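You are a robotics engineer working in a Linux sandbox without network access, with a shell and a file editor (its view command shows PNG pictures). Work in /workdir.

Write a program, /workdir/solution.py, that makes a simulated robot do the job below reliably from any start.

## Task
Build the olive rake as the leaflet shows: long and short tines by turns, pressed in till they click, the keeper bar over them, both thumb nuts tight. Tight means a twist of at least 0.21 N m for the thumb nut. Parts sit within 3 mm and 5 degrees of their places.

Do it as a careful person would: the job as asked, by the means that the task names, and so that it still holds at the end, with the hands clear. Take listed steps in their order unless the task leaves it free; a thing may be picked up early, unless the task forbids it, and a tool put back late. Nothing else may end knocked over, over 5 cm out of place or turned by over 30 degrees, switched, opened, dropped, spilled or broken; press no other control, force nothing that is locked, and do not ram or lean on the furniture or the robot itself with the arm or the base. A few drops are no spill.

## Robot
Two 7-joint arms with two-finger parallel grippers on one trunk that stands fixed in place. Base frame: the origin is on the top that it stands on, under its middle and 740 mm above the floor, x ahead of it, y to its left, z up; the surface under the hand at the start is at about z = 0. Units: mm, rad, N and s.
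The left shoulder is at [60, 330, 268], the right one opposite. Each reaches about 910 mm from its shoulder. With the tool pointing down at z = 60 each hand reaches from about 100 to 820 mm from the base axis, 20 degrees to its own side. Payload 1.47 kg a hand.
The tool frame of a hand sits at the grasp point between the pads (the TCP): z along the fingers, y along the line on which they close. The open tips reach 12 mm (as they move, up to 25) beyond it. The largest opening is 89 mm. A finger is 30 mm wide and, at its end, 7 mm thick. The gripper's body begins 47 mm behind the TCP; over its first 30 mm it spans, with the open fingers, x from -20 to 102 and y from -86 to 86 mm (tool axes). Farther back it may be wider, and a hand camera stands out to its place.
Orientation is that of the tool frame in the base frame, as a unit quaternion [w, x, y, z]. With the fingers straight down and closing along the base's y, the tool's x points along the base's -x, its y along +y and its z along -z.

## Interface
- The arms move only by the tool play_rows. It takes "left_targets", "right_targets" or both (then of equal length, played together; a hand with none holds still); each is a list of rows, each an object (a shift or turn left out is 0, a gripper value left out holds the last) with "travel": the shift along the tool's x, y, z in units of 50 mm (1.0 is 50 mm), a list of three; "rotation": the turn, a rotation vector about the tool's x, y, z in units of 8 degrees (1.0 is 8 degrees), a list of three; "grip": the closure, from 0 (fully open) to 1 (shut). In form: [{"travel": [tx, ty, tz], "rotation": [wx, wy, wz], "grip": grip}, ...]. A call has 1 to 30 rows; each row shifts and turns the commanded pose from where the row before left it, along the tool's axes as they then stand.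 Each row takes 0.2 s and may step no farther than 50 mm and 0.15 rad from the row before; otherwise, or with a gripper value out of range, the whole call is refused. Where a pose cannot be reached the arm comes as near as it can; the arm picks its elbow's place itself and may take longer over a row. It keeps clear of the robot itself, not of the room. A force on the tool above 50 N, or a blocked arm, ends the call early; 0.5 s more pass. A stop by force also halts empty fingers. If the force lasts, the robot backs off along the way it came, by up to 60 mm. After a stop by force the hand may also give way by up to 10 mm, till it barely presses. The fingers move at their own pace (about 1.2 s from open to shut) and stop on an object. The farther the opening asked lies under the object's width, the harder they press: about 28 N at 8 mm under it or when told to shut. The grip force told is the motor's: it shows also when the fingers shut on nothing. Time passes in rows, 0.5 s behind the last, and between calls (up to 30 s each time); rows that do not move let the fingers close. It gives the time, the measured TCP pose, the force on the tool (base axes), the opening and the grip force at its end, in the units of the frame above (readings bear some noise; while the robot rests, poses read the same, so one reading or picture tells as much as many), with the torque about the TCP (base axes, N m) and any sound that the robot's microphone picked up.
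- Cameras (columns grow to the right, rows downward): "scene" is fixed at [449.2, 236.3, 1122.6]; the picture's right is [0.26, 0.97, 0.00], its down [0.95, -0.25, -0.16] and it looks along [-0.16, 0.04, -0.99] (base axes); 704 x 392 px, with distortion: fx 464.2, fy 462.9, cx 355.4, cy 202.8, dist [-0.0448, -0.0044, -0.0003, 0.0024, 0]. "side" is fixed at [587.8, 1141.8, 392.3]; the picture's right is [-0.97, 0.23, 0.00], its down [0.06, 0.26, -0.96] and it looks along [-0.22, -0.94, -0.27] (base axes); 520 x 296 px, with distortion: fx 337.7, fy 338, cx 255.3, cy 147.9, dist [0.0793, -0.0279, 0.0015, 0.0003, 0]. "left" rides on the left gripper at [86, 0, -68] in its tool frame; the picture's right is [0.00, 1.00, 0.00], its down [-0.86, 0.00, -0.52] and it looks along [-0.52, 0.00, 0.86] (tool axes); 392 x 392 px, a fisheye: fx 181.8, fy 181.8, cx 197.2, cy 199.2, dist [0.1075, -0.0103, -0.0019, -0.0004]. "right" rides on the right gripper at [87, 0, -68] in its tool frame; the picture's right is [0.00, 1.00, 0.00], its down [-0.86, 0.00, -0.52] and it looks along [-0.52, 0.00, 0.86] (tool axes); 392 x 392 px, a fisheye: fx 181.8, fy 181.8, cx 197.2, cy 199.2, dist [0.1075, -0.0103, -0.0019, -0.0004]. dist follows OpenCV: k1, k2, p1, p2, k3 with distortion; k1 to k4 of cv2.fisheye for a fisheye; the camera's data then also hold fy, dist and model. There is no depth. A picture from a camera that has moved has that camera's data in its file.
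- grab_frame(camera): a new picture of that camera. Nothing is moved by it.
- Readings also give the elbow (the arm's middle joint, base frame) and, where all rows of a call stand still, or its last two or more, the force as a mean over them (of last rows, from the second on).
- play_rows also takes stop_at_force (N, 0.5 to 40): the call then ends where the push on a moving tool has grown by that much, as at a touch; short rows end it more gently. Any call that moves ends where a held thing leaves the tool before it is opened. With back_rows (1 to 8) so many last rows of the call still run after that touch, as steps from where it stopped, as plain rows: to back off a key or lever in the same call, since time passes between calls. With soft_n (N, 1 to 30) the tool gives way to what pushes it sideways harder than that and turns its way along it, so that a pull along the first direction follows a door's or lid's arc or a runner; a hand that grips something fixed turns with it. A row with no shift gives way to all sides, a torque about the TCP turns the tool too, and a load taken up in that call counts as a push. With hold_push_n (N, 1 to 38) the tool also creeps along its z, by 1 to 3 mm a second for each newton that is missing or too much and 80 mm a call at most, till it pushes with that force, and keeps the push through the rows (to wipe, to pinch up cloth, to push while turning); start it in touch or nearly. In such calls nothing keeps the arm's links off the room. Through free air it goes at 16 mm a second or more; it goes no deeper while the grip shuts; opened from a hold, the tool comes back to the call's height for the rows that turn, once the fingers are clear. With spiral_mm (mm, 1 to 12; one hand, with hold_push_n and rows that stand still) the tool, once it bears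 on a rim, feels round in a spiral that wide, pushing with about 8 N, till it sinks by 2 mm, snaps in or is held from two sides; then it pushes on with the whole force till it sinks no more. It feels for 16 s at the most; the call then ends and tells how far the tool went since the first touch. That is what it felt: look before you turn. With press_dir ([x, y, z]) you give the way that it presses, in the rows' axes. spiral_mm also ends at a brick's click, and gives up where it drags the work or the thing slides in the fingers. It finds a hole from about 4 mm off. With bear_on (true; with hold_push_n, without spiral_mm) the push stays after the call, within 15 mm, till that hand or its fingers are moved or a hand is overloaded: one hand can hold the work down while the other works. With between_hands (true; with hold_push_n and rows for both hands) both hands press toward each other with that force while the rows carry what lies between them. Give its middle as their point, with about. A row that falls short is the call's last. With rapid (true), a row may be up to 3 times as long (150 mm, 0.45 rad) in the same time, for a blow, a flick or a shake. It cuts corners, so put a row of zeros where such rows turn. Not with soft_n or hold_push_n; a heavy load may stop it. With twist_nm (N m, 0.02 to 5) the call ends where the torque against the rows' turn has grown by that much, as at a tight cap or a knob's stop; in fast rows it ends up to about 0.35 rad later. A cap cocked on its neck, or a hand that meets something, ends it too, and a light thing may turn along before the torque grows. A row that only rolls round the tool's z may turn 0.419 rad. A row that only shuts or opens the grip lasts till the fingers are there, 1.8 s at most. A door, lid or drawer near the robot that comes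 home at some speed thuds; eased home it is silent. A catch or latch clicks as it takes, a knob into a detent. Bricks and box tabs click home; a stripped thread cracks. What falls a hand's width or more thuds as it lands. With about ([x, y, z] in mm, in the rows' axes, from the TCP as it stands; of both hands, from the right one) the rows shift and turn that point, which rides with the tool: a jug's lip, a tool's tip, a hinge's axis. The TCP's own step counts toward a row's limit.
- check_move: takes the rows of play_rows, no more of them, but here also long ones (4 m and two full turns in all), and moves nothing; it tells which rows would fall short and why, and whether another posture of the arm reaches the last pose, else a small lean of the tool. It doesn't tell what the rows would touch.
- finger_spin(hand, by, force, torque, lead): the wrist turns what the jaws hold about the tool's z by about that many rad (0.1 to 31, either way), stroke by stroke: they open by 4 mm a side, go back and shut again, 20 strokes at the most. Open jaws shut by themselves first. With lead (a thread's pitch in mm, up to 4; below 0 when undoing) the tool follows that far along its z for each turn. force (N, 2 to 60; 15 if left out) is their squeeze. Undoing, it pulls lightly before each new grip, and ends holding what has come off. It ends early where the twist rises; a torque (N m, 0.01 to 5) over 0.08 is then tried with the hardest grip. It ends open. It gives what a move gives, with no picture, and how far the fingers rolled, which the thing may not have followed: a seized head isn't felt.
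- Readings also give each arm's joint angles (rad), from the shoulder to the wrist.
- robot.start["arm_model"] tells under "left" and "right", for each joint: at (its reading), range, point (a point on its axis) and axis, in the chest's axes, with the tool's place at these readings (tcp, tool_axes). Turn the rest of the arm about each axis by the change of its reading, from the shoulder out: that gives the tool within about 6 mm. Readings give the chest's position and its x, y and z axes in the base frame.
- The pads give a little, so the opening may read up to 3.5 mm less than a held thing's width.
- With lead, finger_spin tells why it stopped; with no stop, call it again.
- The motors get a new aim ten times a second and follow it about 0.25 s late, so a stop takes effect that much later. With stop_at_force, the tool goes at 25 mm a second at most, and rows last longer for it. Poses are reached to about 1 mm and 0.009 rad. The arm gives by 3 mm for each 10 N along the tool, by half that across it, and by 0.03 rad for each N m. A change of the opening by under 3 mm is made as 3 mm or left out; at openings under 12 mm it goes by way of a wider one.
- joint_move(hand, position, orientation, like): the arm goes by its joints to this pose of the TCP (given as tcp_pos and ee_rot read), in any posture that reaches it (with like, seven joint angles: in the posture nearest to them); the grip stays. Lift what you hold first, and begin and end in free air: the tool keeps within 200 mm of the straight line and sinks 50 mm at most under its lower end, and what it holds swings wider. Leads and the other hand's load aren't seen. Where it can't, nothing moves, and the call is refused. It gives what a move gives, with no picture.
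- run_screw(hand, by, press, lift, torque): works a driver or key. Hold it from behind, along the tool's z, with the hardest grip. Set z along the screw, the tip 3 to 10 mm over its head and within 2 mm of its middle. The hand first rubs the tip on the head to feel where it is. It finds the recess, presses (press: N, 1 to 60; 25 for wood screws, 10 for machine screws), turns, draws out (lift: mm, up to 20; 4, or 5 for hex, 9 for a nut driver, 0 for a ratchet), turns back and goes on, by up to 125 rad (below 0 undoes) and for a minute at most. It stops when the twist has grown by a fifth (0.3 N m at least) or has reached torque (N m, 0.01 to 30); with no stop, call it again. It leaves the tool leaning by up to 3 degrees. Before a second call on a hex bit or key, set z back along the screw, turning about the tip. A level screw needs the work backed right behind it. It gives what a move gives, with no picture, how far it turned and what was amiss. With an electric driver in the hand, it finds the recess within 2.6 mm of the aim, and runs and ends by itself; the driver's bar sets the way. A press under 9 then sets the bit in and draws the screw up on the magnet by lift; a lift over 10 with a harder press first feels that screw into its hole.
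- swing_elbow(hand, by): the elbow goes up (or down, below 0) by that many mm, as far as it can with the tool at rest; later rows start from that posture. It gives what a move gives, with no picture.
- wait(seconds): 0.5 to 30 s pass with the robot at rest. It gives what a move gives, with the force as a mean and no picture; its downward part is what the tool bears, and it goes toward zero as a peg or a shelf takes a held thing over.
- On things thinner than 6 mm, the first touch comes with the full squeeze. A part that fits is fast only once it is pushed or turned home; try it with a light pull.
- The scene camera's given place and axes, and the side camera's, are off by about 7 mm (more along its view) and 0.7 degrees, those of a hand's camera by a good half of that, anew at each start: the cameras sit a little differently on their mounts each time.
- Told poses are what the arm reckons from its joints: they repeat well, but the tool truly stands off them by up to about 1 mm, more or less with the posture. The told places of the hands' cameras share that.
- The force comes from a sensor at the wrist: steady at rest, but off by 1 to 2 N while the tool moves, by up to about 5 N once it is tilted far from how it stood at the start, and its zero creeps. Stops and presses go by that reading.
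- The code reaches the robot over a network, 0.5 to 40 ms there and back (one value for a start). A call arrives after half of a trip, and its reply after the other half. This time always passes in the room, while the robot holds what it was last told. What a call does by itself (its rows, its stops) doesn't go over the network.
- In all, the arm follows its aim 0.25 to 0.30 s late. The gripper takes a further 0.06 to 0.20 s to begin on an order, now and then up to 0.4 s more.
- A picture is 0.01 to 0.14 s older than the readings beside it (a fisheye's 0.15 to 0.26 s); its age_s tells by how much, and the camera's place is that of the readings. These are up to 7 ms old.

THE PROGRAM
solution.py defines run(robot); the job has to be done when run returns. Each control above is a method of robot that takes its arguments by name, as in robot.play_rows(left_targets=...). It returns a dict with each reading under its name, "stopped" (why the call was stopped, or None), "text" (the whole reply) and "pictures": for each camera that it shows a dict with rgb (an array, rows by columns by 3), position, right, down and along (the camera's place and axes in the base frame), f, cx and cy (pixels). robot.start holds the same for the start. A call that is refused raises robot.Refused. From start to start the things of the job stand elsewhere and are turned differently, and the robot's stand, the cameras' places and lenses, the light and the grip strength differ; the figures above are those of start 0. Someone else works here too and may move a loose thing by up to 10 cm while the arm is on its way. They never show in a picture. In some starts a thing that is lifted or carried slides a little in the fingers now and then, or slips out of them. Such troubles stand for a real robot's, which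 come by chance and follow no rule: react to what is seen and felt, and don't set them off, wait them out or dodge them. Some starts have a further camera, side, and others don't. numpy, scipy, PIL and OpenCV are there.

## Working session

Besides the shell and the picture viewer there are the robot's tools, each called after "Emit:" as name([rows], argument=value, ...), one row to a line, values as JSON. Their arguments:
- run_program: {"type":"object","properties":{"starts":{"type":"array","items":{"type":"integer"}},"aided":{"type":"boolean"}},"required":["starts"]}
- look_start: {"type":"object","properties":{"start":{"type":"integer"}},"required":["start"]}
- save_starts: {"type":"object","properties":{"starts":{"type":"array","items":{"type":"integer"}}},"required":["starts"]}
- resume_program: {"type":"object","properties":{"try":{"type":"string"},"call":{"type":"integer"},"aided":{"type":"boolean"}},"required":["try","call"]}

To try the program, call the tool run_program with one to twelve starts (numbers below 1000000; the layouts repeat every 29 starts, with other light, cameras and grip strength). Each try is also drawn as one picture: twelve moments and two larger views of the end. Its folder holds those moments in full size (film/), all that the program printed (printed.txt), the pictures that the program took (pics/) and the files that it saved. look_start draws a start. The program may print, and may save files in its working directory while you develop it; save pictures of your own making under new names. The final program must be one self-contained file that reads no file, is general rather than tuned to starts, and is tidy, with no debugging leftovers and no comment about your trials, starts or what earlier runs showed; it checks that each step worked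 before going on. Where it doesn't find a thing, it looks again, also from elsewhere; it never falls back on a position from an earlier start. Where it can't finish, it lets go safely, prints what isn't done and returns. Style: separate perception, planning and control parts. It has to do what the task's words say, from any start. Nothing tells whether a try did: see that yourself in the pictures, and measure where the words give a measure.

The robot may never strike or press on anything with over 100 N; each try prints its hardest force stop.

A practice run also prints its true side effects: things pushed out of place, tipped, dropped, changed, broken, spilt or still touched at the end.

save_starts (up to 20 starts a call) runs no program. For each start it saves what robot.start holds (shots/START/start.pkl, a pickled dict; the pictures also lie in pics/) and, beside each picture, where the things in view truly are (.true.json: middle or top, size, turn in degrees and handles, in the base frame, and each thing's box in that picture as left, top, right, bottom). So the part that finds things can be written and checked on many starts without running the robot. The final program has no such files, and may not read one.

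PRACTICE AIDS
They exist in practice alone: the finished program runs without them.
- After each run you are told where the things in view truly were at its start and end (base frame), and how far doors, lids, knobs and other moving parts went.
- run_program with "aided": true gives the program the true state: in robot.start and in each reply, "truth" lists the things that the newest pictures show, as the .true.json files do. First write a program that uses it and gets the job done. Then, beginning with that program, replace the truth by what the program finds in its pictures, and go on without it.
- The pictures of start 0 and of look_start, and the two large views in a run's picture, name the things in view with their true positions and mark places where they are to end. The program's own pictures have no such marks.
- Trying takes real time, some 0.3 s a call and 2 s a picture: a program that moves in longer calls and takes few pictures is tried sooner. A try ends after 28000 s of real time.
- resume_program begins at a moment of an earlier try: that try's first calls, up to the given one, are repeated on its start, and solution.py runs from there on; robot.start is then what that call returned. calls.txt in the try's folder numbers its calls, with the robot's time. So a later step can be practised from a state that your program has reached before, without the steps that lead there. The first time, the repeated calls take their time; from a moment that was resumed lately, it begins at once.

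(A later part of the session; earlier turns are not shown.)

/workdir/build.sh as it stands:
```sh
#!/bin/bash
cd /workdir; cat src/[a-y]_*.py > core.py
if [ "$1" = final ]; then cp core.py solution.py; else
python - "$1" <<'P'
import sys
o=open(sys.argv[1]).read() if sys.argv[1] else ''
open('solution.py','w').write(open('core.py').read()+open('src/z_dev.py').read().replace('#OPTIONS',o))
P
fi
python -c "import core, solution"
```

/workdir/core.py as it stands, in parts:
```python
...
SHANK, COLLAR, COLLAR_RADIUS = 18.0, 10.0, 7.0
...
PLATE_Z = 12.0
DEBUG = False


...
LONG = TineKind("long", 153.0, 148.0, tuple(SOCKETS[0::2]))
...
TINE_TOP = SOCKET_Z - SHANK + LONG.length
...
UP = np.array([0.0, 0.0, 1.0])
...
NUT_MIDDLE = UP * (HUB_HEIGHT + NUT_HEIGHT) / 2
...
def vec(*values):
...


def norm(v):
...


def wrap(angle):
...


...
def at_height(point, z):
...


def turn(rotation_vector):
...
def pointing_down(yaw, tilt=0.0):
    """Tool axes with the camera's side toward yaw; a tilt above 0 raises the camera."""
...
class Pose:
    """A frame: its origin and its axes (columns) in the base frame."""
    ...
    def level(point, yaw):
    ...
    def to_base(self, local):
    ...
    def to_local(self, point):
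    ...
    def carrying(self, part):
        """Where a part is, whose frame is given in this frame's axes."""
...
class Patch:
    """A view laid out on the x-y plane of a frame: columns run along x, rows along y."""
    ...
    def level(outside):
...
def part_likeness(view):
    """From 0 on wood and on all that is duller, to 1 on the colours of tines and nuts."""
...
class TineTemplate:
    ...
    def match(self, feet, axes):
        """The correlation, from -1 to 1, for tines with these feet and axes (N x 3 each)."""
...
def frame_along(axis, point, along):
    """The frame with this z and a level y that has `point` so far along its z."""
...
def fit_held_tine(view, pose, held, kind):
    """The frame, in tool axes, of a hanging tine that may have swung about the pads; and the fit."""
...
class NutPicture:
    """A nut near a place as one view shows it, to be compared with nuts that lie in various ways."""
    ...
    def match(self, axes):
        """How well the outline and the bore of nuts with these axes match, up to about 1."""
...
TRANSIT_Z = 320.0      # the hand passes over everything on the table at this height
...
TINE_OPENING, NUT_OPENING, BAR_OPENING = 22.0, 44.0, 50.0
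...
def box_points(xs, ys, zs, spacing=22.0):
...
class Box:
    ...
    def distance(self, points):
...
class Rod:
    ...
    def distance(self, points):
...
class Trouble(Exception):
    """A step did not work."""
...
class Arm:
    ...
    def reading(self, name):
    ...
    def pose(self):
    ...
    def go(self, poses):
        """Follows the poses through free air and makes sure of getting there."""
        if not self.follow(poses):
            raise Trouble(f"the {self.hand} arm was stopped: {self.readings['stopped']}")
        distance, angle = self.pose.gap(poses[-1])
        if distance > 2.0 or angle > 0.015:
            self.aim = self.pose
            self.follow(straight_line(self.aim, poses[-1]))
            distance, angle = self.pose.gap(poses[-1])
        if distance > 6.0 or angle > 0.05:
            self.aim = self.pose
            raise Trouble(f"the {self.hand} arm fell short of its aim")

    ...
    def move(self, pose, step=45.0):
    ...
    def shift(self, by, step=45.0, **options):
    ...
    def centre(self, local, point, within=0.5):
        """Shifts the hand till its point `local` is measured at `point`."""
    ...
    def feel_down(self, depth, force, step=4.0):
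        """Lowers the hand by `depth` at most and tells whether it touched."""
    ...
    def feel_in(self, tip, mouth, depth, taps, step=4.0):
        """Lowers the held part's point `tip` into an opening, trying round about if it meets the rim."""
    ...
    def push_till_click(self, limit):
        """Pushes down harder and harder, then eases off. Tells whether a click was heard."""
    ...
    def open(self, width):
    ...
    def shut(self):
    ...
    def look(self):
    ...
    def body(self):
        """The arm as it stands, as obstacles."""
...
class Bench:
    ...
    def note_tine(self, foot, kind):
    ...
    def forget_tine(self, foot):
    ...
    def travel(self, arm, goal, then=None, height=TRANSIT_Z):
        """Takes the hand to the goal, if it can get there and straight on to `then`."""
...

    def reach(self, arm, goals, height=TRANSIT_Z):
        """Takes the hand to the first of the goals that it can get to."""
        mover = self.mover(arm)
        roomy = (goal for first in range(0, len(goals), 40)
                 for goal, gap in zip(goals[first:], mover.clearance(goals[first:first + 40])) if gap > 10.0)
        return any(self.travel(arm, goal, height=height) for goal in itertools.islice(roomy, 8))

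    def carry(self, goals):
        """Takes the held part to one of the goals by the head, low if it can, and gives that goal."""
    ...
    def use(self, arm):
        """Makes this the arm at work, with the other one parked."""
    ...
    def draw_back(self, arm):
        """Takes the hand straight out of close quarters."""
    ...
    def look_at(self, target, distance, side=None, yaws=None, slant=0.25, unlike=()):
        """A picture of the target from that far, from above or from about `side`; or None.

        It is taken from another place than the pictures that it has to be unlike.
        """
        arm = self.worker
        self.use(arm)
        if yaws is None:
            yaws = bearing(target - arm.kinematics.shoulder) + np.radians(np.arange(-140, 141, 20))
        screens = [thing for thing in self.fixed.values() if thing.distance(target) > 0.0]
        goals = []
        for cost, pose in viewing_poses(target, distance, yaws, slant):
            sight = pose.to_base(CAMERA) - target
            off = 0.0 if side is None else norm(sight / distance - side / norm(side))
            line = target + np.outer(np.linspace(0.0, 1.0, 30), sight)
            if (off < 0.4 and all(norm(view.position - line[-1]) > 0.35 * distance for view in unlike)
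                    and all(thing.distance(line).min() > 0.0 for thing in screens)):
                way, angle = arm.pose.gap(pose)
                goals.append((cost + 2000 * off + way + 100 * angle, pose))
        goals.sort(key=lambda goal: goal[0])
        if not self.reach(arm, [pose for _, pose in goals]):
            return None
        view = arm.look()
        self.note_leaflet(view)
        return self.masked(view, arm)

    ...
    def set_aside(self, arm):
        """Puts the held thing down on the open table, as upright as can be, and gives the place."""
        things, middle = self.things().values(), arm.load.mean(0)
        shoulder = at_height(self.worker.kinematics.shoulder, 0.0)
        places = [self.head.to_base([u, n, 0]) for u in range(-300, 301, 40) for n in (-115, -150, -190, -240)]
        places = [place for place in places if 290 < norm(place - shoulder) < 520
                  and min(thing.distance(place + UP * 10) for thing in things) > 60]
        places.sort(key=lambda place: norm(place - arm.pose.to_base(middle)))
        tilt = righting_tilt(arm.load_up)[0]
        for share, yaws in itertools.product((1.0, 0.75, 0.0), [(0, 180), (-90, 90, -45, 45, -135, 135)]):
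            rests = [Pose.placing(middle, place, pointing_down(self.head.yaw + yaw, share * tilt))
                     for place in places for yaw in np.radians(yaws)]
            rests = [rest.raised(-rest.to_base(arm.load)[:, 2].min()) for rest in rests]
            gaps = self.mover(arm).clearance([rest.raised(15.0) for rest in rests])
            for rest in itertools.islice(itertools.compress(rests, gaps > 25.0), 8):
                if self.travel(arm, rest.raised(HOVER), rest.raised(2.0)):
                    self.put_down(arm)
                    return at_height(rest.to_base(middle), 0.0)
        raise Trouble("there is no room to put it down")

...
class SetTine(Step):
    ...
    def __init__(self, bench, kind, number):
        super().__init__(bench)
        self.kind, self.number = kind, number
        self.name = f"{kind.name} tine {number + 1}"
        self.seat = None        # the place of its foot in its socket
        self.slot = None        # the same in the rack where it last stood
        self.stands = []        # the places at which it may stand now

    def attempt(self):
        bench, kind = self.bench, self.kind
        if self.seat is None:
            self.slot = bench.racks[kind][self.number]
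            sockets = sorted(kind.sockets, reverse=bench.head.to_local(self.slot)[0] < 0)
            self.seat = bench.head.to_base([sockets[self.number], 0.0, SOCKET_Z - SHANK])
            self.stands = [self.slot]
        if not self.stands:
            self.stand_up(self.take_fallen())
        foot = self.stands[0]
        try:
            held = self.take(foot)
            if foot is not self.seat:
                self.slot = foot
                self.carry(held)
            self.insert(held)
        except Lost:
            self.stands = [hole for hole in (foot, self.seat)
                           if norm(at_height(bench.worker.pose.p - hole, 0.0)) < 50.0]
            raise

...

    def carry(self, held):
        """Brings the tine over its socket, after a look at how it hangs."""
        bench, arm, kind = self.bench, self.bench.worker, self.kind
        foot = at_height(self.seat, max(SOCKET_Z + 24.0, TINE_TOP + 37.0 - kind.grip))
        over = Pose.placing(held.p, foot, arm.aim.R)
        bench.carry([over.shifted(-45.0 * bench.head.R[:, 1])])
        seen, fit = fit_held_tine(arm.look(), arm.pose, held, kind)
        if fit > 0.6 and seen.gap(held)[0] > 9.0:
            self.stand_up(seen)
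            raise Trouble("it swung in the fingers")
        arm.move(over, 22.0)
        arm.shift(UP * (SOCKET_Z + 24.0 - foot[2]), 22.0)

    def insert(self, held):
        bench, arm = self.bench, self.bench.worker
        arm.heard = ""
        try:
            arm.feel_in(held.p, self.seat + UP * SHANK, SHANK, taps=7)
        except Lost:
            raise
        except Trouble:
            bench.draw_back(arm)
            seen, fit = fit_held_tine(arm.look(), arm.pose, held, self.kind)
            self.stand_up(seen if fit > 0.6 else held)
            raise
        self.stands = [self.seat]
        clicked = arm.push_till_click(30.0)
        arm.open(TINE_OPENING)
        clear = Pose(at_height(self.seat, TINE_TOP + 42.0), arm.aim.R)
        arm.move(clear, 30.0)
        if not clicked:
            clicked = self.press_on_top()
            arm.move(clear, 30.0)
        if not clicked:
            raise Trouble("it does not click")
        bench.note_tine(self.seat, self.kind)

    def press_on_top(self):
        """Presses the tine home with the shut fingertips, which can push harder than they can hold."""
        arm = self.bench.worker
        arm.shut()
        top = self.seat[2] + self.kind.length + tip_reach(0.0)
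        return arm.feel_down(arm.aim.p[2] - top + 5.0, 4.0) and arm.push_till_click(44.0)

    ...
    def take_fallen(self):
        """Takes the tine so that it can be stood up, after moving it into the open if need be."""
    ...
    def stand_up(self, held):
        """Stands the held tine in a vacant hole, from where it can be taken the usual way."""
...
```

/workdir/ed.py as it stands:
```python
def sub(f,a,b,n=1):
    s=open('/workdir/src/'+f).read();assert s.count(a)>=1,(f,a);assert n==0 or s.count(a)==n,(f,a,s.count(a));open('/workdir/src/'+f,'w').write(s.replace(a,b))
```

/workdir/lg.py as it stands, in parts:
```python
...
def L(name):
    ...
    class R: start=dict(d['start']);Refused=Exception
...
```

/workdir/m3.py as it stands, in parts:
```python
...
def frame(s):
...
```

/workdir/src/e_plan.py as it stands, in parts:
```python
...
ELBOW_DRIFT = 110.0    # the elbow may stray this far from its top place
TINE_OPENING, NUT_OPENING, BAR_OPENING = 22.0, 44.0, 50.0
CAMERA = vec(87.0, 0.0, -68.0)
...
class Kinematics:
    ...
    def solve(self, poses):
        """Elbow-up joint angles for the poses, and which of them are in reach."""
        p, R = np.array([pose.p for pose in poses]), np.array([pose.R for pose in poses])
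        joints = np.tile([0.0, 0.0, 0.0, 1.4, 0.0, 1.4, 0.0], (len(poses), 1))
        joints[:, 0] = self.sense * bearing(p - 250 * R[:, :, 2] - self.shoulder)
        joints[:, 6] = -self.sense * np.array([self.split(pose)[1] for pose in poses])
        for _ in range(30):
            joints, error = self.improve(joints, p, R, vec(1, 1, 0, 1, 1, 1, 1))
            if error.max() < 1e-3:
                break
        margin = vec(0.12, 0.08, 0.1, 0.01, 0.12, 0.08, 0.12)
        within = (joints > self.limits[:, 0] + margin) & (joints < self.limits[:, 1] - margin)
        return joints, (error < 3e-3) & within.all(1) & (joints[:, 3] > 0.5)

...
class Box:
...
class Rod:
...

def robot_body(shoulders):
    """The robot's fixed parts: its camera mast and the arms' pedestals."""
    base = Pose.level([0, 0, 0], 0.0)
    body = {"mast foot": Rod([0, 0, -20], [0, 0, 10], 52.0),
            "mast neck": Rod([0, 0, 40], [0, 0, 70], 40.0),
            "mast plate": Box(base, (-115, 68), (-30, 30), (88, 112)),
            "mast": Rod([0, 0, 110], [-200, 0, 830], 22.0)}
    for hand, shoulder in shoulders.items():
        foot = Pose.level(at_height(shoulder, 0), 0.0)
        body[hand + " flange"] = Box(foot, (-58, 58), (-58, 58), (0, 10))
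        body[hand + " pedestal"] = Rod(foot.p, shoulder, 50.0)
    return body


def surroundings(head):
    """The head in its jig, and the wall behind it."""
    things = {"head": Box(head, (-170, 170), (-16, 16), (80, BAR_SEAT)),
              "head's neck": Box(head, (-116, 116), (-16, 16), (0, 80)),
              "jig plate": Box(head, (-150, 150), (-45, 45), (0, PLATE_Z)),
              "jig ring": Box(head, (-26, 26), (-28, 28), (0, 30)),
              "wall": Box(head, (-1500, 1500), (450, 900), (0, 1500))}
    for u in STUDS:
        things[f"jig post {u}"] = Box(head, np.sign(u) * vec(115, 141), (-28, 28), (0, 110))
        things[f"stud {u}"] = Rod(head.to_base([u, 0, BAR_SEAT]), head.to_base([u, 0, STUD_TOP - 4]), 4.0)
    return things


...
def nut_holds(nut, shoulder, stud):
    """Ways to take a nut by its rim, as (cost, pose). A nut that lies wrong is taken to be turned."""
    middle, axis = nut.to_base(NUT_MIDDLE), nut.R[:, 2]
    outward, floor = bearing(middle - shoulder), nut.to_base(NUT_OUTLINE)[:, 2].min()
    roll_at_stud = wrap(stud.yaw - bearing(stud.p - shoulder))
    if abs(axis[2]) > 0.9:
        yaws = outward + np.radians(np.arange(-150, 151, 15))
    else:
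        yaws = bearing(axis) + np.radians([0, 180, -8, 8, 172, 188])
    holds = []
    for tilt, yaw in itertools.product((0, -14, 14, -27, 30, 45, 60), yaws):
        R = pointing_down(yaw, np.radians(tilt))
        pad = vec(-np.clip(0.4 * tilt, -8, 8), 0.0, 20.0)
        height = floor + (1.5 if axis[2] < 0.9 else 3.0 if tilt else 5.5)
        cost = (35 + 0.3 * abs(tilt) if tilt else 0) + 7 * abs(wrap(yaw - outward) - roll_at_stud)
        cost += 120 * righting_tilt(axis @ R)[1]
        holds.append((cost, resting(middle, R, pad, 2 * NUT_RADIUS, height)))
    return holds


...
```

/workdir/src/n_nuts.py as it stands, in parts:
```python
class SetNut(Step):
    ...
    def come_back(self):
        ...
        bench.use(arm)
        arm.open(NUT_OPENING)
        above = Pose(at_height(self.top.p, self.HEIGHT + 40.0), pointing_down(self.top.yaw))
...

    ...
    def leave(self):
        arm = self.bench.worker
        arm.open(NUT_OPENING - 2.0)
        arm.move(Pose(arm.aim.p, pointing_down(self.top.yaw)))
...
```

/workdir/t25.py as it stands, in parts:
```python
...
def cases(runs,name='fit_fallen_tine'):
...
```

```bash
cd /workdir && python - <<'E'
from ed import *
import re
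s=open('src/d_tine.py').read();s=re.sub(r'    if DEBUG:.*\n','',s);open('src/d_tine.py','w').write(s)
sub('a_base.py','DEBUG = False\n','')
sub('h_arm.py','''        if distance > 2.0 or angle > 0.015:
''','''        if (distance > 2.0 or angle > 0.015) and norm(self.reading("wrist_force")) < 10.0:
''')
sub('j_bench.py','''    def reach(self, arm, goals, height=TRANSIT_Z):
        """Takes the hand to the first of the goals that it can get to."""''','''    def reach(self, arm, goals, height=TRANSIT_Z, room=10.0):
        """Takes the hand to the first of the goals that it can get to and that has so much room."""''')
sub('j_bench.py','if gap > 10.0)','if gap > room)')
sub('j_bench.py','if not self.reach(arm, [pose for _, pose in goals]):','if not self.reach(arm, [pose for _, pose in goals], room=24.0):')
sub('j_bench.py','''        places = [self.head.to_base([u, n, 0]) for u in range(-300, 301, 40) for n in (-115, -150, -190, -240)]
        places = [place for place in places if 290 < norm(place - shoulder) < 520
                  and min(thing.distance(place + UP * 10) for thing in things) > 60]
        places.sort(key=lambda place: norm(place - arm.pose.to_base(middle)))
''','''        places = self.head.to_base(box_points((-460, 460), (-265, -105), (0, 0), 41.0)[::2])
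        room = np.min([thing.distance(places + UP * 10.0) for thing in things], 0)
        costs = (norm(places - arm.pose.to_base(middle)) - 20 * np.minimum(room, 65.0)
                 + 20 * np.maximum(abs(norm(places - shoulder) - 400.0), 110.0))
        places = places[np.argsort(costs)[:40]]
''')
s=open('src/l_tines.py').read()
a=s.index('        if not self.stands:\n            self.stand_up');b=s.index('    def carry(self, held)')
s=s[:a]+'''        if not self.clicked:
            if not self.stands:
                self.stand_up(self.take_fallen())
            self.set_from(self.stands[0])
        bench.note_tine(self.seat, kind)

    # ---- the usual way -----------------------------------------------------------------

    def set_from(self, foot):
        arm = self.bench.worker
        held = self.grasp(foot)
        arm.heard = ""
        try:
            if foot is not self.seat:
                self.slot = foot
                arm.shift(UP * (SHANK + 15.0), 8.0)
                self.carry(held)
                self.insert(held)
            self.press_home()
        except Lost:
            self.stands = [hole for hole in (foot, self.seat) if norm((arm.pose.p - hole)[:2]) < 50.0]
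            raise
        finally:
            self.clicked = "snap" in arm.heard

    def grasp(self, foot):
        """Grips the tine that stands in a hole by its tip, and gives its frame in tool axes."""
        bench, arm, kind = self.bench, self.bench.worker, self.kind
        toward_head = bench.head.yaw + (np.pi if bench.head.to_local(foot)[0] > 0 else 0.0)
        hold = Pose(foot + UP * kind.grip, pointing_down(toward_head))
        bench.use(arm)
        arm.open(TINE_OPENING)
        if not bench.travel(arm, Pose(foot + UP * (LONG.length + 38.0), hold.R), hold):
            raise Trouble("there is no way to it")
        blocked = arm.feel_down(arm.aim.p[2] - hold.p[2], 6.0, 5.0)
        self.stands.pop(0)
        bench.forget_tine(foot)
        if not blocked:
            arm.centre(UP * kind.grip, foot, 0.8)
        if blocked or not 3.0 < arm.shut() < 10.0:
            arm.open(TINE_OPENING)
            raise Trouble("it does not stand in its hole")
        held = Pose(arm.pose.to_local(foot) * vec(1, 0, 1), turn([np.pi, 0.0, 0.0]))
        arm.hold(arm.pose.carrying(held).to_base(kind.outline), hold.R[:, 0])
        return held

'''+s[b:]
a=s.index('    def insert(self, held)');b=s.index('    def press_on_top')
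s=s[:a]+'''    def insert(self, held):
        bench, arm = self.bench, self.bench.worker
        try:
            arm.feel_in(held.p, self.seat + UP * SHANK, SHANK, taps=7)
        except Lost:
            raise
        except Trouble:
            bench.draw_back(arm)
            seen, fit = fit_held_tine(arm.look(), arm.pose, held, self.kind)
            self.stand_up(seen if fit > 0.6 else held)
            raise

    def press_home(self):
        arm = self.bench.worker
        self.stands = [self.seat]
        clicked = arm.push_till_click(30.0)
        arm.open(TINE_OPENING)
        clear = Pose(at_height(self.seat, TINE_TOP + 42.0), arm.aim.R)
        arm.move(clear, 30.0)
        if not clicked:
            clicked = self.press_on_top()
            arm.move(clear, 30.0)
        if not clicked:
            raise Trouble("it does not click")

'''+s[b:]
s=s.replace('''        self.stands = []        # the places at which it may stand now
''','''        self.stands = []        # the places at which it may stand now
        self.clicked = False
''')
open('src/l_tines.py','w').write(s)
E
cat > x_late.py <<'E'
DROPS = {'bar': (1.0, 0.4, 16.0), 'nut': (1.0, 0.35, 12.0)}
E
./build.sh x_late.py && python - <<'E'
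from core import *
p=box_points((-460, 460), (-265, -105), (0, 0), 41.0)[::2];print(len(p),np.unique(p[:,1]),np.unique(p[:,0])[:3])
E
```

```text
120 [-265. -225. -185. -145. -105.] [-460. -420. -380.]
```

Emit:
run_program(starts=[10,21,2,7], aided=true)

```text
start 10: the program ran to its end; ended at 1212 s after 951 calls; force stops 0; side effects: none; picture: runs/025_start10/film.png
truly, at the start (base frame, mm): keeper bar middle [461.0, 501.0, 6.0], turned 39.0 degrees; long tine middle [661.0, 477.0, 89.0], turned -135.0 degrees; long tine middle [637.0, 453.0, 89.0], turned -135.0 degrees; long tine middle [613.0, 429.0, 89.0], turned -135.0 degrees; long tine middle [589.0, 405.0, 89.0], turned -135.0 degrees; long tine middle [565.0, 381.0, 89.0], turned -135.0 degrees; long tine middle [541.0, 357.0, 89.0], turned -135.0 degrees; short tine middle [204.0, 20.0, 69.0], turned -135.0 degrees; short tine middle [180.0, -4.0, 69.0], turned -135.0 degrees; short tine middle [156.0, -28.0, 69.0], turned -135.0 degrees; short tine middle [132.0, -52.0, 69.0], turned -135.0 degrees; short tine middle [107.0, -76.0, 69.0], turned -135.0 degrees; thumb nut middle [208.0, -65.0, 8.0], turned -106.0 degrees; thumb nut middle [30.0, 106.0, 8.0], turned 54.0 degrees; leaflet middle [624.0, 5.0, 133.0], turned -146.0 degrees; rake head middle [382.0, 184.0, 88.0], turned -135.0 degrees
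truly, at the end (base frame, mm): keeper bar middle [381.0, 184.0, 136.0], turned -135.0 degrees; long tine middle [460.0, 262.0, 177.0], turned -137.0 degrees; long tine middle [429.0, 231.0, 177.0], turned -135.0 degrees; long tine middle [397.0, 200.0, 177.0], turned -135.0 degrees; long tine middle [366.0, 169.0, 177.0], turned -134.0 degrees; long tine middle [335.0, 138.0, 177.0], turned -135.0 degrees; long tine middle [304.0, 107.0, 177.0], turned -135.0 degrees; short tine middle [444.0, 247.0, 157.0], turned -135.0 degrees; short tine middle [413.0, 216.0, 157.0], turned -135.0 degrees; short tine middle [382.0, 185.0, 157.0], turned -135.0 degrees; short tine middle [351.0, 153.0, 157.0], turned -135.0 degrees; short tine middle [320.0, 122.0, 157.0], turned -135.0 degrees; thumb nut middle [423.0, 209.0, 20.0], turned -177.0 degrees; thumb nut middle [489.0, 292.0, 150.0], turned 39.0 degrees; leaflet middle [624.0, 5.0, 133.0], turned -146.0 degrees
325 keeper bar: it slipped out of the fingers
381 thumb nut 1: it slipped out of the fingers
619 thumb nut 2: no hand can get at it
948 Not done: thumb nut 2
real 1707 s, cpu 54 s

start 21: the program ran to its end; ended at 1136 s after 886 calls; force stops 0; side effects: none; picture: runs/025_start21/film.png
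truly, at the start (base frame, mm): keeper bar middle [449.0, 446.0, 6.0], turned 29.0 degrees; long tine middle [661.0, 477.0, 89.0], turned -135.0 degrees; long tine middle [637.0, 453.0, 89.0], turned -135.0 degrees; long tine middle [613.0, 429.0, 89.0], turned -135.0 degrees; long tine middle [589.0, 405.0, 89.0], turned -135.0 degrees; long tine middle [565.0, 381.0, 89.0], turned -135.0 degrees; long tine middle [541.0, 357.0, 89.0], turned -135.0 degrees; short tine middle [204.0, 20.0, 69.0], turned -135.0 degrees; short tine middle [180.0, -4.0, 69.0], turned -135.0 degrees; short tine middle [156.0, -28.0, 69.0], turned -135.0 degrees; short tine middle [132.0, -52.0, 69.0], turned -135.0 degrees; short tine middle [107.0, -76.0, 69.0], turned -135.0 degrees; thumb nut middle [237.0, 150.0, 8.0], turned 149.0 degrees; thumb nut middle [198.0, -65.0, 8.0], turned -129.0 degrees; rake head middle [382.0, 184.0, 88.0], turned -135.0 degrees; leaflet middle [584.0, 52.0, 133.0], turned -118.0 degrees
truly, at the end (base frame, mm): keeper bar middle [382.0, 184.0, 136.0], turned -135.0 degrees; long tine middle [460.0, 261.0, 177.0], turned -135.0 degrees; long tine middle [428.0, 230.0, 177.0], turned -135.0 degrees; long tine middle [397.0, 199.0, 177.0], turned -135.0 degrees; long tine middle [366.0, 168.0, 177.0], turned -135.0 degrees; long tine middle [335.0, 137.0, 177.0], turned -135.0 degrees; long tine middle [303.0, 106.0, 177.0], turned -135.0 degrees; short tine middle [444.0, 246.0, 157.0], turned -135.0 degrees; short tine middle [413.0, 215.0, 157.0], turned -136.0 degrees; short tine middle [382.0, 184.0, 157.0], turned -135.0 degrees; short tine middle [350.0, 153.0, 157.0], turned -135.0 degrees; short tine middle [319.0, 122.0, 157.0], turned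 -135.0 degrees; thumb nut middle [489.0, 291.0, 150.0], turned -33.0 degrees; thumb nut middle [106.0, 395.0, 8.0], turned 163.0 degrees; leaflet middle [584.0, 52.0, 133.0], turned -118.0 degrees
316 keeper bar: it slipped out of the fingers
375 thumb nut 1: it slipped out of the fingers
531 thumb nut 2: it slipped out of the fingers
611 thumb nut 2: no hand can get at it
883 Not done: thumb nut 2
real 1619 s, cpu 50 s

start 2: the program ran to its end; ended at 1195 s after 840 calls; force stops 0; side effects: none; picture: runs/025_start2/film.png
truly, at the start (base frame, mm): keeper bar middle [156.0, -216.0, 6.0], turned 136.0 degrees; long tine middle [88.0, 95.0, 89.0], turned -45.0 degrees; long tine middle [112.0, 71.0, 89.0], turned -45.0 degrees; long tine middle [136.0, 47.0, 89.0], turned -45.0 degrees; long tine middle [161.0, 23.0, 89.0], turned -45.0 degrees; long tine middle [185.0, -1.0, 89.0], turned -45.0 degrees; long tine middle [209.0, -25.0, 89.0], turned -45.0 degrees; short tine middle [546.0, -362.0, 69.0], turned -45.0 degrees; short tine middle [570.0, -386.0, 69.0], turned -45.0 degrees; short tine middle [594.0, -410.0, 69.0], turned -45.0 degrees; short tine middle [618.0, -434.0, 69.0], turned -45.0 degrees; short tine middle [642.0, -458.0, 69.0], turned -45.0 degrees; thumb nut middle [390.0, -468.0, 8.0], turned -109.0 degrees; thumb nut middle [467.0, -503.0, 8.0], turned -179.0 degrees; rake head middle [382.0, -184.0, 88.0], turned -45.0 degrees; leaflet middle [506.0, 33.0, 133.0], turned -47.0 degrees
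truly, at the end (base frame, mm): keeper bar middle [381.0, -184.0, 136.0], turned 135.0 degrees; long tine middle [305.0, -106.0, 177.0], turned -45.0 degrees; long tine middle [336.0, -138.0, 177.0], turned -45.0 degrees; long tine middle [367.0, -169.0, 177.0], turned -44.0 degrees; long tine middle [398.0, -200.0, 177.0], turned -46.0 degrees; long tine middle [429.0, -231.0, 177.0], turned 19.0 degrees; long tine middle [460.0, -262.0, 177.0], turned -45.0 degrees; short tine middle [320.0, -122.0, 157.0], turned -45.0 degrees; short tine middle [351.0, -153.0, 157.0], turned -45.0 degrees; short tine middle [382.0, -184.0, 157.0], turned -45.0 degrees; short tine middle [413.0, -216.0, 157.0], turned -44.0 degrees; short tine middle [444.0, -247.0, 157.0], turned -40.0 degrees; thumb nut middle [275.0, -76.0, 150.0], turned -34.0 degrees; thumb nut middle [489.0, -292.0, 150.0], turned -165.0 degrees; leaflet middle [506.0, 33.0, 133.0], turned -47.0 degrees
70 long tine 2: it slipped out of the fingers
351 short tine 5: it slipped out of the fingers
479 keeper bar: it slipped out of the fingers
551 thumb nut 1: it slipped out of the fingers
712 thumb nut 2: it did not come between the fingers
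749 thumb nut 2: it slipped out of the fingers
836 The rake is built.
real 2009 s, cpu 52 s

start 7: the program ran to its end; ended at 1518 s after 1205 calls; force stops 0; side effects: none; picture: runs/025_start7/film.png
truly, at the start (base frame, mm): keeper bar middle [398.0, 479.0, 6.0], turned -146.0 degrees; long tine middle [661.0, 478.0, 89.0], turned -135.0 degrees; long tine middle [637.0, 454.0, 89.0], turned -135.0 degrees; long tine middle [613.0, 429.0, 89.0], turned -135.0 degrees; long tine middle [589.0, 405.0, 89.0], turned -135.0 degrees; long tine middle [565.0, 381.0, 89.0], turned -135.0 degrees; long tine middle [541.0, 357.0, 89.0], turned -135.0 degrees; short tine middle [204.0, 20.0, 69.0], turned -135.0 degrees; short tine middle [180.0, -4.0, 69.0], turned -135.0 degrees; short tine middle [156.0, -28.0, 69.0], turned -135.0 degrees; short tine middle [132.0, -52.0, 69.0], turned -135.0 degrees; short tine middle [108.0, -76.0, 69.0], turned -135.0 degrees; thumb nut middle [105.0, 160.0, 8.0], turned 104.0 degrees; thumb nut middle [119.0, 45.0, 8.0], turned -81.0 degrees; rake head middle [382.0, 184.0, 88.0], turned -135.0 degrees; leaflet middle [589.0, 146.0, 133.0], turned -129.0 degrees
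truly, at the end (base frame, mm): 
324 keeper bar: it slipped out of the fingers
382 thumb nut 1: it slipped out of the fingers
412 thumb nut 1: the left arm fell short of its aim
676 thumb nut 2: it slipped out of the fingers
697 thumb nut 2: no hand can get at it
870 thumb nut 1: it slipped out of the fingers
891 thumb nut 1: no hand can get at it
1040 thumb nut 2: no hand can get at it
1201 Not done: thumb nut 1, thumb nut 2
real 1921 s, cpu 85 s
```

```bash
cd /workdir && python t26.py 025_start10 025_start21 025_start7 025_start2 | cut -c1-120 | awk '{k=$1 $3 $4 $5; if(k!=p) print; p=k}'; python lv.py 025_start10 560 625 | cut -c1-110 | grep -v look_at; python lv.py 025_start21 515 560 | cut -c1-110 | grep -v look_at;  python lv.py 025_start7 372 414 | cut -c1-110 | grep -v look_at
```

```text
start10 403 [298.  33.   8.] tilt 0 | (0, [-0.5, 1.1, 0.0], 1.0) 
start10 493 [ 305. -192.    8.] tilt 0 | (0, [0.2, 0.9, 0.0], 1.0) 
start10 619 [-46.  12.  20.] tilt 180 | (180, [-0.5, 2.5, 0.0], 1.0) 
start21 397 [-168. -201.    8.] tilt 0 | (0, [0.7, 0.5, 0.0], 1.0) 
start21 518 [307.  45.   8.] tilt 0 | (0, [1.4, -0.7, 0.0], 1.0) 
start21 553 [261.  38.   8.] tilt 180 | (180, [1.2, -0.4, 0.0], 1.0) 
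start21 611 [  47. -345.    8.] tilt 0 | (0, [1.3, -0.5, 0.0], 1.0) 
start7 405 [ 280. -154.    8.] tilt 180 | (180, [0.8, -0.4, 0.0], 1.0) 
561 regrip/tighten 2  -151.6 0.1 173.0 w 30.0  
562 tighten/<module> 5 0.12  -151.7 0.2 172.7 w 30.0  
563 regrip/tighten 5  -152.2 -0.2 172.3 w 38.8  
564 regrip/tighten 2  -152.1 -0.4 173.2 w 30.0  
565 tighten/<module> 5 0.12  -152.3 0.6 172.8 w 30.0  
566 regrip/tighten 5  -152.2 -0.1 172.0 w 39.2  
567 regrip/tighten 2  -151.7 0.2 173.2 w 30.0  
568 tighten/<module> 5 0.12  -151.8 0.3 172.9 w 30.0  
569 regrip/tighten 5  -151.8 -0.2 171.6 w 39.2  
570 regrip/tighten 2  -152.0 -0.2 173.3 w 30.0  
571 tighten/<module> 5 0.12  -152.1 0.5 173.0 w 30.0  
572 regrip/tighten 5  -151.5 0.3 171.9 w 39.2  
573 regrip/tighten 2  -152.2 -0.4 172.7 w 30.0  
574 tighten/<module> 5 0.12  -152.2 0.6 172.4 w 30.0  
575 regrip/tighten 5  -152.2 -0.5 171.7 w 39.2  
576 regrip/tighten 2  -151.8 0.3 171.8 w 30.0  
577 tighten/<module> 5 0.12  -151.8 0.2 171.4 w 30.0  
578 regrip/tighten 5  -152.0 -0.1 171.4 w 39.2  
579 regrip/tighten 2  -151.8 -0.1 172.3 w 30.0  
580 tighten/<module> 12 0.12  -151.8 0.2 172.0 w 30.0  
581 regrip/tighten 5  -152.0 0.1 171.8 w 39.2  
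582 regrip/tighten 2  -152.0 -0.0 172.8 w 30.0  
583 tighten/<module> 12 0.12  -152.0 0.3 172.5 w 30.0  
584 regrip/tighten 5  -152.1 0.2 172.2 w 39.2  
585 regrip/tighten 2  -151.9 0.4 173.4 w 30.0  
586 tighten/<module> 12 0.12  -152.0 0.5 173.1 w 30.0  
587 regrip/tighten 5  -152.4 -0.4 172.7 w 39.2  
588 regrip/tighten 2  -151.7 0.5 173.8 w 30.0  
589 tighten/<module> 12 0.12  -151.8 0.4 173.5 w 30.0  
590 regrip/tighten 5  -151.8 0.3 173.2 w 39.2  
591 regrip/tighten 2  -151.8 0.3 173.2 w 30.0  
592 tighten/<module> 12 0.12  -152.1 0.2 173.2 w 29.5 S 
593 tighten/<module> 1  -152.3 0.3 173.1 w 29.5  
594 open/leave 1  -152.2 0.3 173.1 w 42.0  
595 move/leave 1  -152.3 0.3 173.1 w 42.0  
596 move/leave 4  -151.7 -0.2 320.1 w 42.0  
598 go_far/park 8  -192.2 -329.5 399.9 w 42.0  
599 go_far/park 1  -194.2 -331.8 400.0 w 42.0  
600 go_far/park left 200.0  -194.4 -331.7 399.9 w 42.0  
   > fit_fallen_nut (array([-47.5,  10.2,  28. ]), array([-0.,  0., -1.]))
   > print thumb nut 2: no hand can get at it
   > fit_fallen_nut (array([306.2,  46.8,   0. ]), array([0., 0., 1.]))
519 open/approach 1  286.7 35.1 142.0 w 45.1  
521 go_far/approach 30  305.4 46.8 75.7 w 45.1  
   > fit_nut [305.1  46.5  16. ]
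524 move/pick 2  304.4 46.3 48.8 w 45.1  
525 centre/pick 1  304.2 46.2 49.0 w 45.1  
526 centre/pick 1  305.1 47.0 48.1 w 45.1  
527 pick/take 6 5.0  305.4 46.8 29.6 w 45.1  
528 shut/pick 1  305.2 46.8 29.9 w 30.1  
529 pick/take 2  305.6 46.8 37.5 w 30.1  
530 pick/take 4  305.7 46.6 82.8 w 0.0 S 
531 open/pick 1  305.7 46.6 82.7 w 14.1  
   > print thumb nut 2: it slipped out of the fingers
   > fit_fallen_nut (array([260.9,  39.4,  16. ]), array([-0.,  0., -1.]))
554 open/approach 1  254.9 42.8 140.9 w 44.2  
556 go_far/approach 30  263.9 20.5 319.4 w 44.2  
557 go_far/approach 10  265.1 17.2 69.4 w 44.2  
   > fit_nut [260.1  39.2  16. ]
560 move/pick 2  261.7 29.4 46.7 w 44.2  
   > fit_nut [ 213.  -177.7   16. ]
373 move/pick 2  212.9 -173.4 48.0 w 45.6  
374 centre/pick 1  212.0 -175.1 47.8 w 45.6  
375 centre/pick 1  212.7 -173.5 47.8 w 45.6  
376 pick/take 6 5.0  213.5 -177.0 30.9 w 45.6  
377 shut/pick 1  213.5 -177.2 30.9 w 30.0  
378 pick/take 3  213.5 -177.3 38.7 w 30.0  
379 pick/take 4  209.8 -167.6 83.0 w 30.0  
381 go_far/set_aside 18  210.0 -168.1 181.9 w 0.0 S 
382 open/go_far 1  210.0 -168.1 181.8 w 14.0  
   > print thumb nut 1: it slipped out of the fingers
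   > fit_fallen_nut (array([ 279.3, -153.6,   16. ]), array([-0., -0., -1.]))
406 open/approach 1  270.7 -149.8 139.8 w 44.0  
408 go_far/approach 3  257.3 -149.5 68.8 w 44.0  
   > fit_nut [ 279.1 -153.1   16. ]
411 move/pick 2  257.1 -149.3 68.3 w 44.0  
412 move/pick 1  257.1 -149.3 68.3 w 44.0  
   > print thumb nut 1: the left arm fell short of its aim/workdir/t26.py:11: RuntimeWarning: invalid value encountered in arccos
  print(n[4:],c,j.head.to_local(t['centre']).round(),'tilt',t['tilt'],'|',None if r is None else (round(float(np.degrees(np.arccos(r.R[2,2])))),(r.to_base(UP*8)-t['centre']).round(1).tolist(),old is not None and round(float(old[1][:,2]@r.R[:,2]),1)),b.getvalue().strip())
Traceback (most recent call last):
  File "/workdir/t26.py", line 11, in <module>
    print(n[4:],c,j.head.to_local(t['centre']).round(),'tilt',t['tilt'],'|',None if r is None else (round(float(np.degrees(np.arccos(r.R[2,2])))),(r.to_base(UP*8)-t['centre']).round(1).tolist(),old is not None and round(float(old[1][:,2]@r.R[:,2]),1)),b.getvalue().strip())
                                                                                                    ~~~~~^^^^^^^^^^^^^^^^^^^^^^^^^^^^^^^^^^^^^^^^
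ValueError: cannot convert float NaN to integer
```

```bash
cd /workdir && sed -i 's/np.arccos(r.R\[2,2\])/np.arccos(np.clip(r.R[2,2],-1,1))/' t26.py; python t26.py 025_start7 025_start2 | cut -c1-120 | awk '{k=$1 $3 $4 $5; if(k!=p) print; p=k}'; python lv.py 025_start10 372 384 | cut -c1-110 | grep -v look_at; python lv.py 025_start21 562 592 | cut -c1-110 | grep -v look_at;  python t22.py 025_start7 406 412 | cut -c1-200; python - <<'E'
from lg import *
d=L('025_start7');print([e.get('text','')[-200:] for e in d['log'][406:412] if e['call']=='check_move'])
E
```

```text
start7 405 [ 280. -154.    8.] tilt 180 | (180, [0.8, -0.4, 0.0], 1.0) 
start7 655 [284. -87.   8.] tilt 0 | (0, [0.9, -0.9, 0.0], 1.0) 
start7 697 [324. -45.   8.] tilt 180 | (0, [0.0, 1.2, 0.0], 1.0) 
start7 856 [ 280. -154.    8.] tilt 180 | (180, [0.8, -0.4, 0.0], 1.0) 
025_start7 891 4 no nut [323. -45.   0.] fit True 
start2 576 [-13. -96.   8.] tilt 0 | (0, [0.5, -0.9, 0.0], 1.0) 
start2 701 [ 285. -166.    8.] tilt 0 | (0, [1.1, 0.9, 0.0], 1.0) 
start2 732 [ 199. -213.    8.] tilt 0 | (0, [1.2, 0.9, 0.0], 1.0) 
373 centre/pick 1  298.5 54.4 49.2 w 45.6  
374 centre/pick 1  300.0 54.5 48.0 w 45.6  
375 pick/take 6 5.0  299.7 54.7 29.8 w 45.6  
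376 shut/pick 1  299.2 54.2 30.3 w 27.6  
377 pick/take 2  299.2 54.3 37.8 w 27.6  
378 pick/take 4  299.3 55.1 83.3 w 27.6  
380 go_far/carry 19  299.5 23.3 81.5 w 0.0 S 
381 open/go_far 1  299.5 23.3 81.4 w 14.0  
   > print thumb nut 1: it slipped out of the fingers
563 pick/take 2  260.3 36.9 38.1 w 30.1  
564 pick/take 4  263.9 16.6 78.0 w 30.1  
566 go_far/set_aside 28  44.9 -59.5 319.8 w 30.1  
567 go_far/set_aside left 200.0  45.2 -59.3 319.4 w 30.1  
568 go_far/set_aside 30  -173.8 -135.6 319.0 w 0.0 S 
569 open/go_far 1  -173.8 -135.6 318.9 w 14.1  
   > print thumb nut 2: it slipped out of the fingers
   > fit_fallen_nut None
025_start7
406 left open/approach 1 [ 271. -150.  140.] [ 0.29 -0.17 -0.94] [ 1.4  -0.78 -0.25  2.96  0.2   0.99  1.35] []
408 left go_far/approach 3 [ 257. -150.   69.] [ 0.45 -0.09 -0.89] [ 1.34 -0.66 -0.36  3.16  0.45  0.62  1.28] []
409 left look/take 1 [ 257. -149.   69.] [ 0.45 -0.09 -0.89] [ 1.34 -0.66 -0.36  3.16  0.45  0.62  1.28] []
411 left move/pick 2 [ 257. -149.   68.] [ 0.45 -0.09 -0.89] [ 1.34 -0.65 -0.36  3.16  0.45  0.62  1.27] []
412 left move/pick 1 [ 257. -149.   68.] [ 0.45 -0.09 -0.89] [ 1.34 -0.65 -0.36  3.16  0.45  0.62  1.27] []
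['every row is in reach']
```

```bash
cd /workdir && cat > t27.py <<'E'
from t25 import *
want={('025_start7',697),('025_start7',891),('025_start10',619),('025_start21',611)}
rows=[]
for n,c,j,views,place,e,old in cases(['025_start7','025_start10','025_start21'],'fit_fallen_nut'):
    if (n,c) not in want: continue
    t=Pose(*old).to_base(NUT_MIDDLE);a=[];info=[]
    for v in views:
        p=Patch(v,frame_along(v.position-t,t,0.0),60,60,0.5);im=np.clip(p.rgb[...,::-1],0,255).astype(np.uint8);im[~p.seen]//=2;a.append(im)
        q=NutPicture(v,part_likeness(v),t);info.append((bool(q.clear),round(float(q.frame.R[2,2]),2),q.match(np.array([UP,-UP])).round(2).tolist()))
    rows.append(np.hstack(a+[a[0]*0]*(4-len(a))));print(n,c,info)
cv2.imwrite('v/out.png',np.vstack(rows))
d=L('025_start2');H=C.Pose.level(*d['head'])
for i,e in enumerate(d['log']):
    if 'left the' in (e.get('stopped') or ''):
        k=max(q for q in range(i) if d['log'][q]['stack'][1]=='shut');print(i+1,e['stopped'][:20],e['step'],round(e['clock']-d['log'][k]['clock'],1),H.to_local(e['right_tcp_pos']).round(),e['stack'][3:6])
E
python t27.py
```

```text
025_start7 697 [(True, 0.97, [0.92, 0.91]), (False, 0.84, [0.48, 0.5]), (True, 0.84, [0.78, 0.76]), (True, 0.83, [0.82, 0.84])]
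025_start7 891 [(True, 0.97, [0.92, 0.91]), (False, 0.85, [0.47, 0.52]), (True, 0.84, [0.78, 0.77]), (True, 0.84, [0.82, 0.85])]
025_start10 619 [(True, 0.87, [0.89, 0.93]), (True, 0.88, [0.74, 0.77]), (True, 0.87, [0.87, 0.92])]
025_start21 611 [(True, 0.86, [0.95, 0.93]), (True, 0.86, [0.97, 0.92]), (True, 0.73, [0.95, 0.91])]
69 stopped in row 10 (r long tine 2 4.1 [-109.  -75.  194.] ['go_far', 'take_route', 'carry']
350 stopped in row 21 (r short tine 5 6.3 [ 87. -76. 259.] ['go_far', 'take_route', 'carry']
478 injected: the held t keeper bar 11.5 [ 125. -117.   76.] ['go_far', 'take_route', 'carry']
550 injected: the held t thumb nut 1 10.6 [-67. -95.  74.] ['go_far', 'take_route', 'carry']
596 injected: the held t thumb nut 1 16.4 [-151.   -1.  179.] ['carry_out', 'run', 'run']
748 injected: the held t thumb nut 2 10.9 [151.  -1. 200.] ['centre', 'spiral_in', 'start']
```

View /workdir/v/out.png

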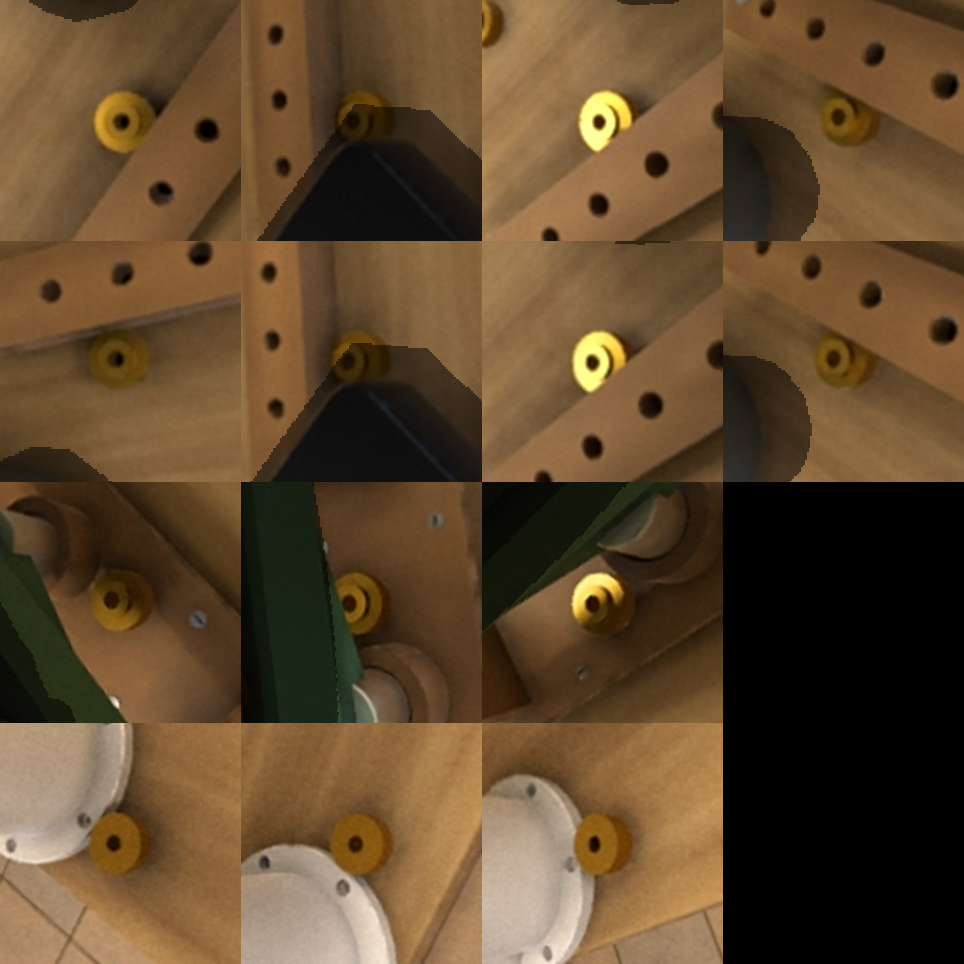

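```bash
cd /workdir && python - <<'E'
from ed import *
sub('e_plan.py','margin = vec(0.12, 0.08, 0.1, 0.01, 0.12, 0.08, 0.12)','margin = vec(0.12, 0.08, 0.1, 0.05, 0.12, 0.08, 0.12)')
sub('e_plan.py','''def robot_body(''','''class Drum:
    """An upright cylinder on the table."""

    def __init__(self, foot, radius, height):
        self.foot, self.size = foot, vec(radius, height)

    def distance(self, points):
        offsets = points - self.foot
        beyond = np.stack([norm(offsets[..., :2]), offsets[..., 2]], -1) - self.size
        return norm(np.maximum(beyond, 0.0)) + np.minimum(beyond.max(-1), 0.0)


def robot_body(''')
sub('e_plan.py','''        foot = Pose.level(at_height(shoulder, 0), 0.0)
        body[hand + " flange"] = Box(foot, (-58, 58), (-58, 58), (0, 10))
        body[hand + " pedestal"] = Rod(foot.p, shoulder, 50.0)
''','''        body[hand + " flange"] = Drum(at_height(shoulder, 0.0), 64.0, 10.0)
        body[hand + " pedestal"] = Rod(at_height(shoulder, 0.0), shoulder, 50.0)
''')
sub('e_plan.py','''Box(head, (-26, 26), (-28, 28), (0, 30))''','''Drum(head.p, 28.0, 30.0)''')
sub('e_plan.py','''        yaws = outward + np.radians(np.arange(-150, 151, 15))
''','''        yaws = outward + np.radians(np.arange(-165, 166, 15))
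''')
sub('e_plan.py','''    for tilt, yaw in itertools.product((0, -14, 14, -27, 30, 45, 60), yaws):
        R = pointing_down(yaw, np.radians(tilt))
        pad = vec(-np.clip(0.4 * tilt, -8, 8), 0.0, 20.0)
''','''    for tilt, yaw, aside in itertools.product((0, -14, 14, -27, 30, 45, 60), yaws, (0.0, -9.0, 9.0)):
        R = pointing_down(yaw, np.radians(tilt))
        pad = vec(aside - np.clip(0.4 * tilt, -8, 8), 0.0, 20.0)
        if abs(pad[0]) > 10.0:
            continue
''')
sub('e_plan.py','''        cost = (35 + 0.3 * abs(tilt) if tilt else 0) + 7 * abs(wrap(yaw - outward) - roll_at_stud)
''','''        cost = 35 * bool(tilt or aside) + 0.3 * abs(tilt) + abs(aside)
        cost += 7 * abs(wrap(yaw - outward) - roll_at_stud)
''')
sub('e_plan.py','22.0, 44.0, 50.0','22.0, 42.0, 50.0')
sub('n_nuts.py','arm.open(NUT_OPENING - 2.0)','arm.open(NUT_OPENING)')
E
./build.sh x_late.py; cat t13.py | head -50
```

```text
# offline: low routes for tines, and holds + low routes for bar and nuts on all layouts
from t2 import *
from m3 import truth
from core import *
def setpose(arm,P,q=None):
    r=arm.readings;r[arm.hand+'_tcp_pos']=P.p;r[arm.hand+'_ee_rot']=np.roll(Rotation.from_matrix(P.R).as_quat(),1)
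    r[arm.hand+'_joint angles']=arm.kinematics.solve([P])[0][0] if q is None else q;arm.aim=P
def bench(s):
    j=job(s);del j.fixed['racks'];j.busy=j.worker
    setpose(j.helper,j.helper.kinematics.pose_at(STOWED),STOWED)
    for kind,u0,side in((LONG,235,-1),(SHORT,242,1)):
        us=side*(u0+34*np.arange(len(kind.sockets)))
        j.fixed[kind.name+" rack"]=Box(j.head,(us.min()-30,us.max()+30),(-32,12),(0,30))
        j.racks[kind]=[j.head.to_base([u,-10,12]) for u in us]
        for f in j.racks[kind]: j.note_tine(f,kind)
    return j
if __name__=='__main__':
  for s in (0,1,2,4):
    j=bench(s);arm=j.worker;out=[];arm.readings[arm.hand+'_width']=6.3
    for kind in (LONG,SHORT):
        for n,foot in enumerate(j.racks[kind]):
            u=j.head.to_local(foot)[0];so=sorted(kind.sockets,reverse=u<0)[n];j.forget_tine(foot)
            R=pointing_down(j.head.yaw+(np.pi if u>0 else 0));held=Pose(UP*kind.grip,turn([np.pi,0,0]))
            setpose(arm,Pose(foot+UP*(kind.grip+33),R));arm.load=held.to_base(kind.outline)
            goal=Pose.placing(held.p,j.head.to_base([so,-45,max(142,290-kind.grip)]),R)
            t=time.time();r=next(j.mover(arm).low_routes(arm.aim,arm.roll,goal,j.head),None)
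            out.append((len(r) if r else None,round(time.time()-t,1)));j.note_tine(j.head.to_base([so,0,100]),kind)
    print(s,out)
```

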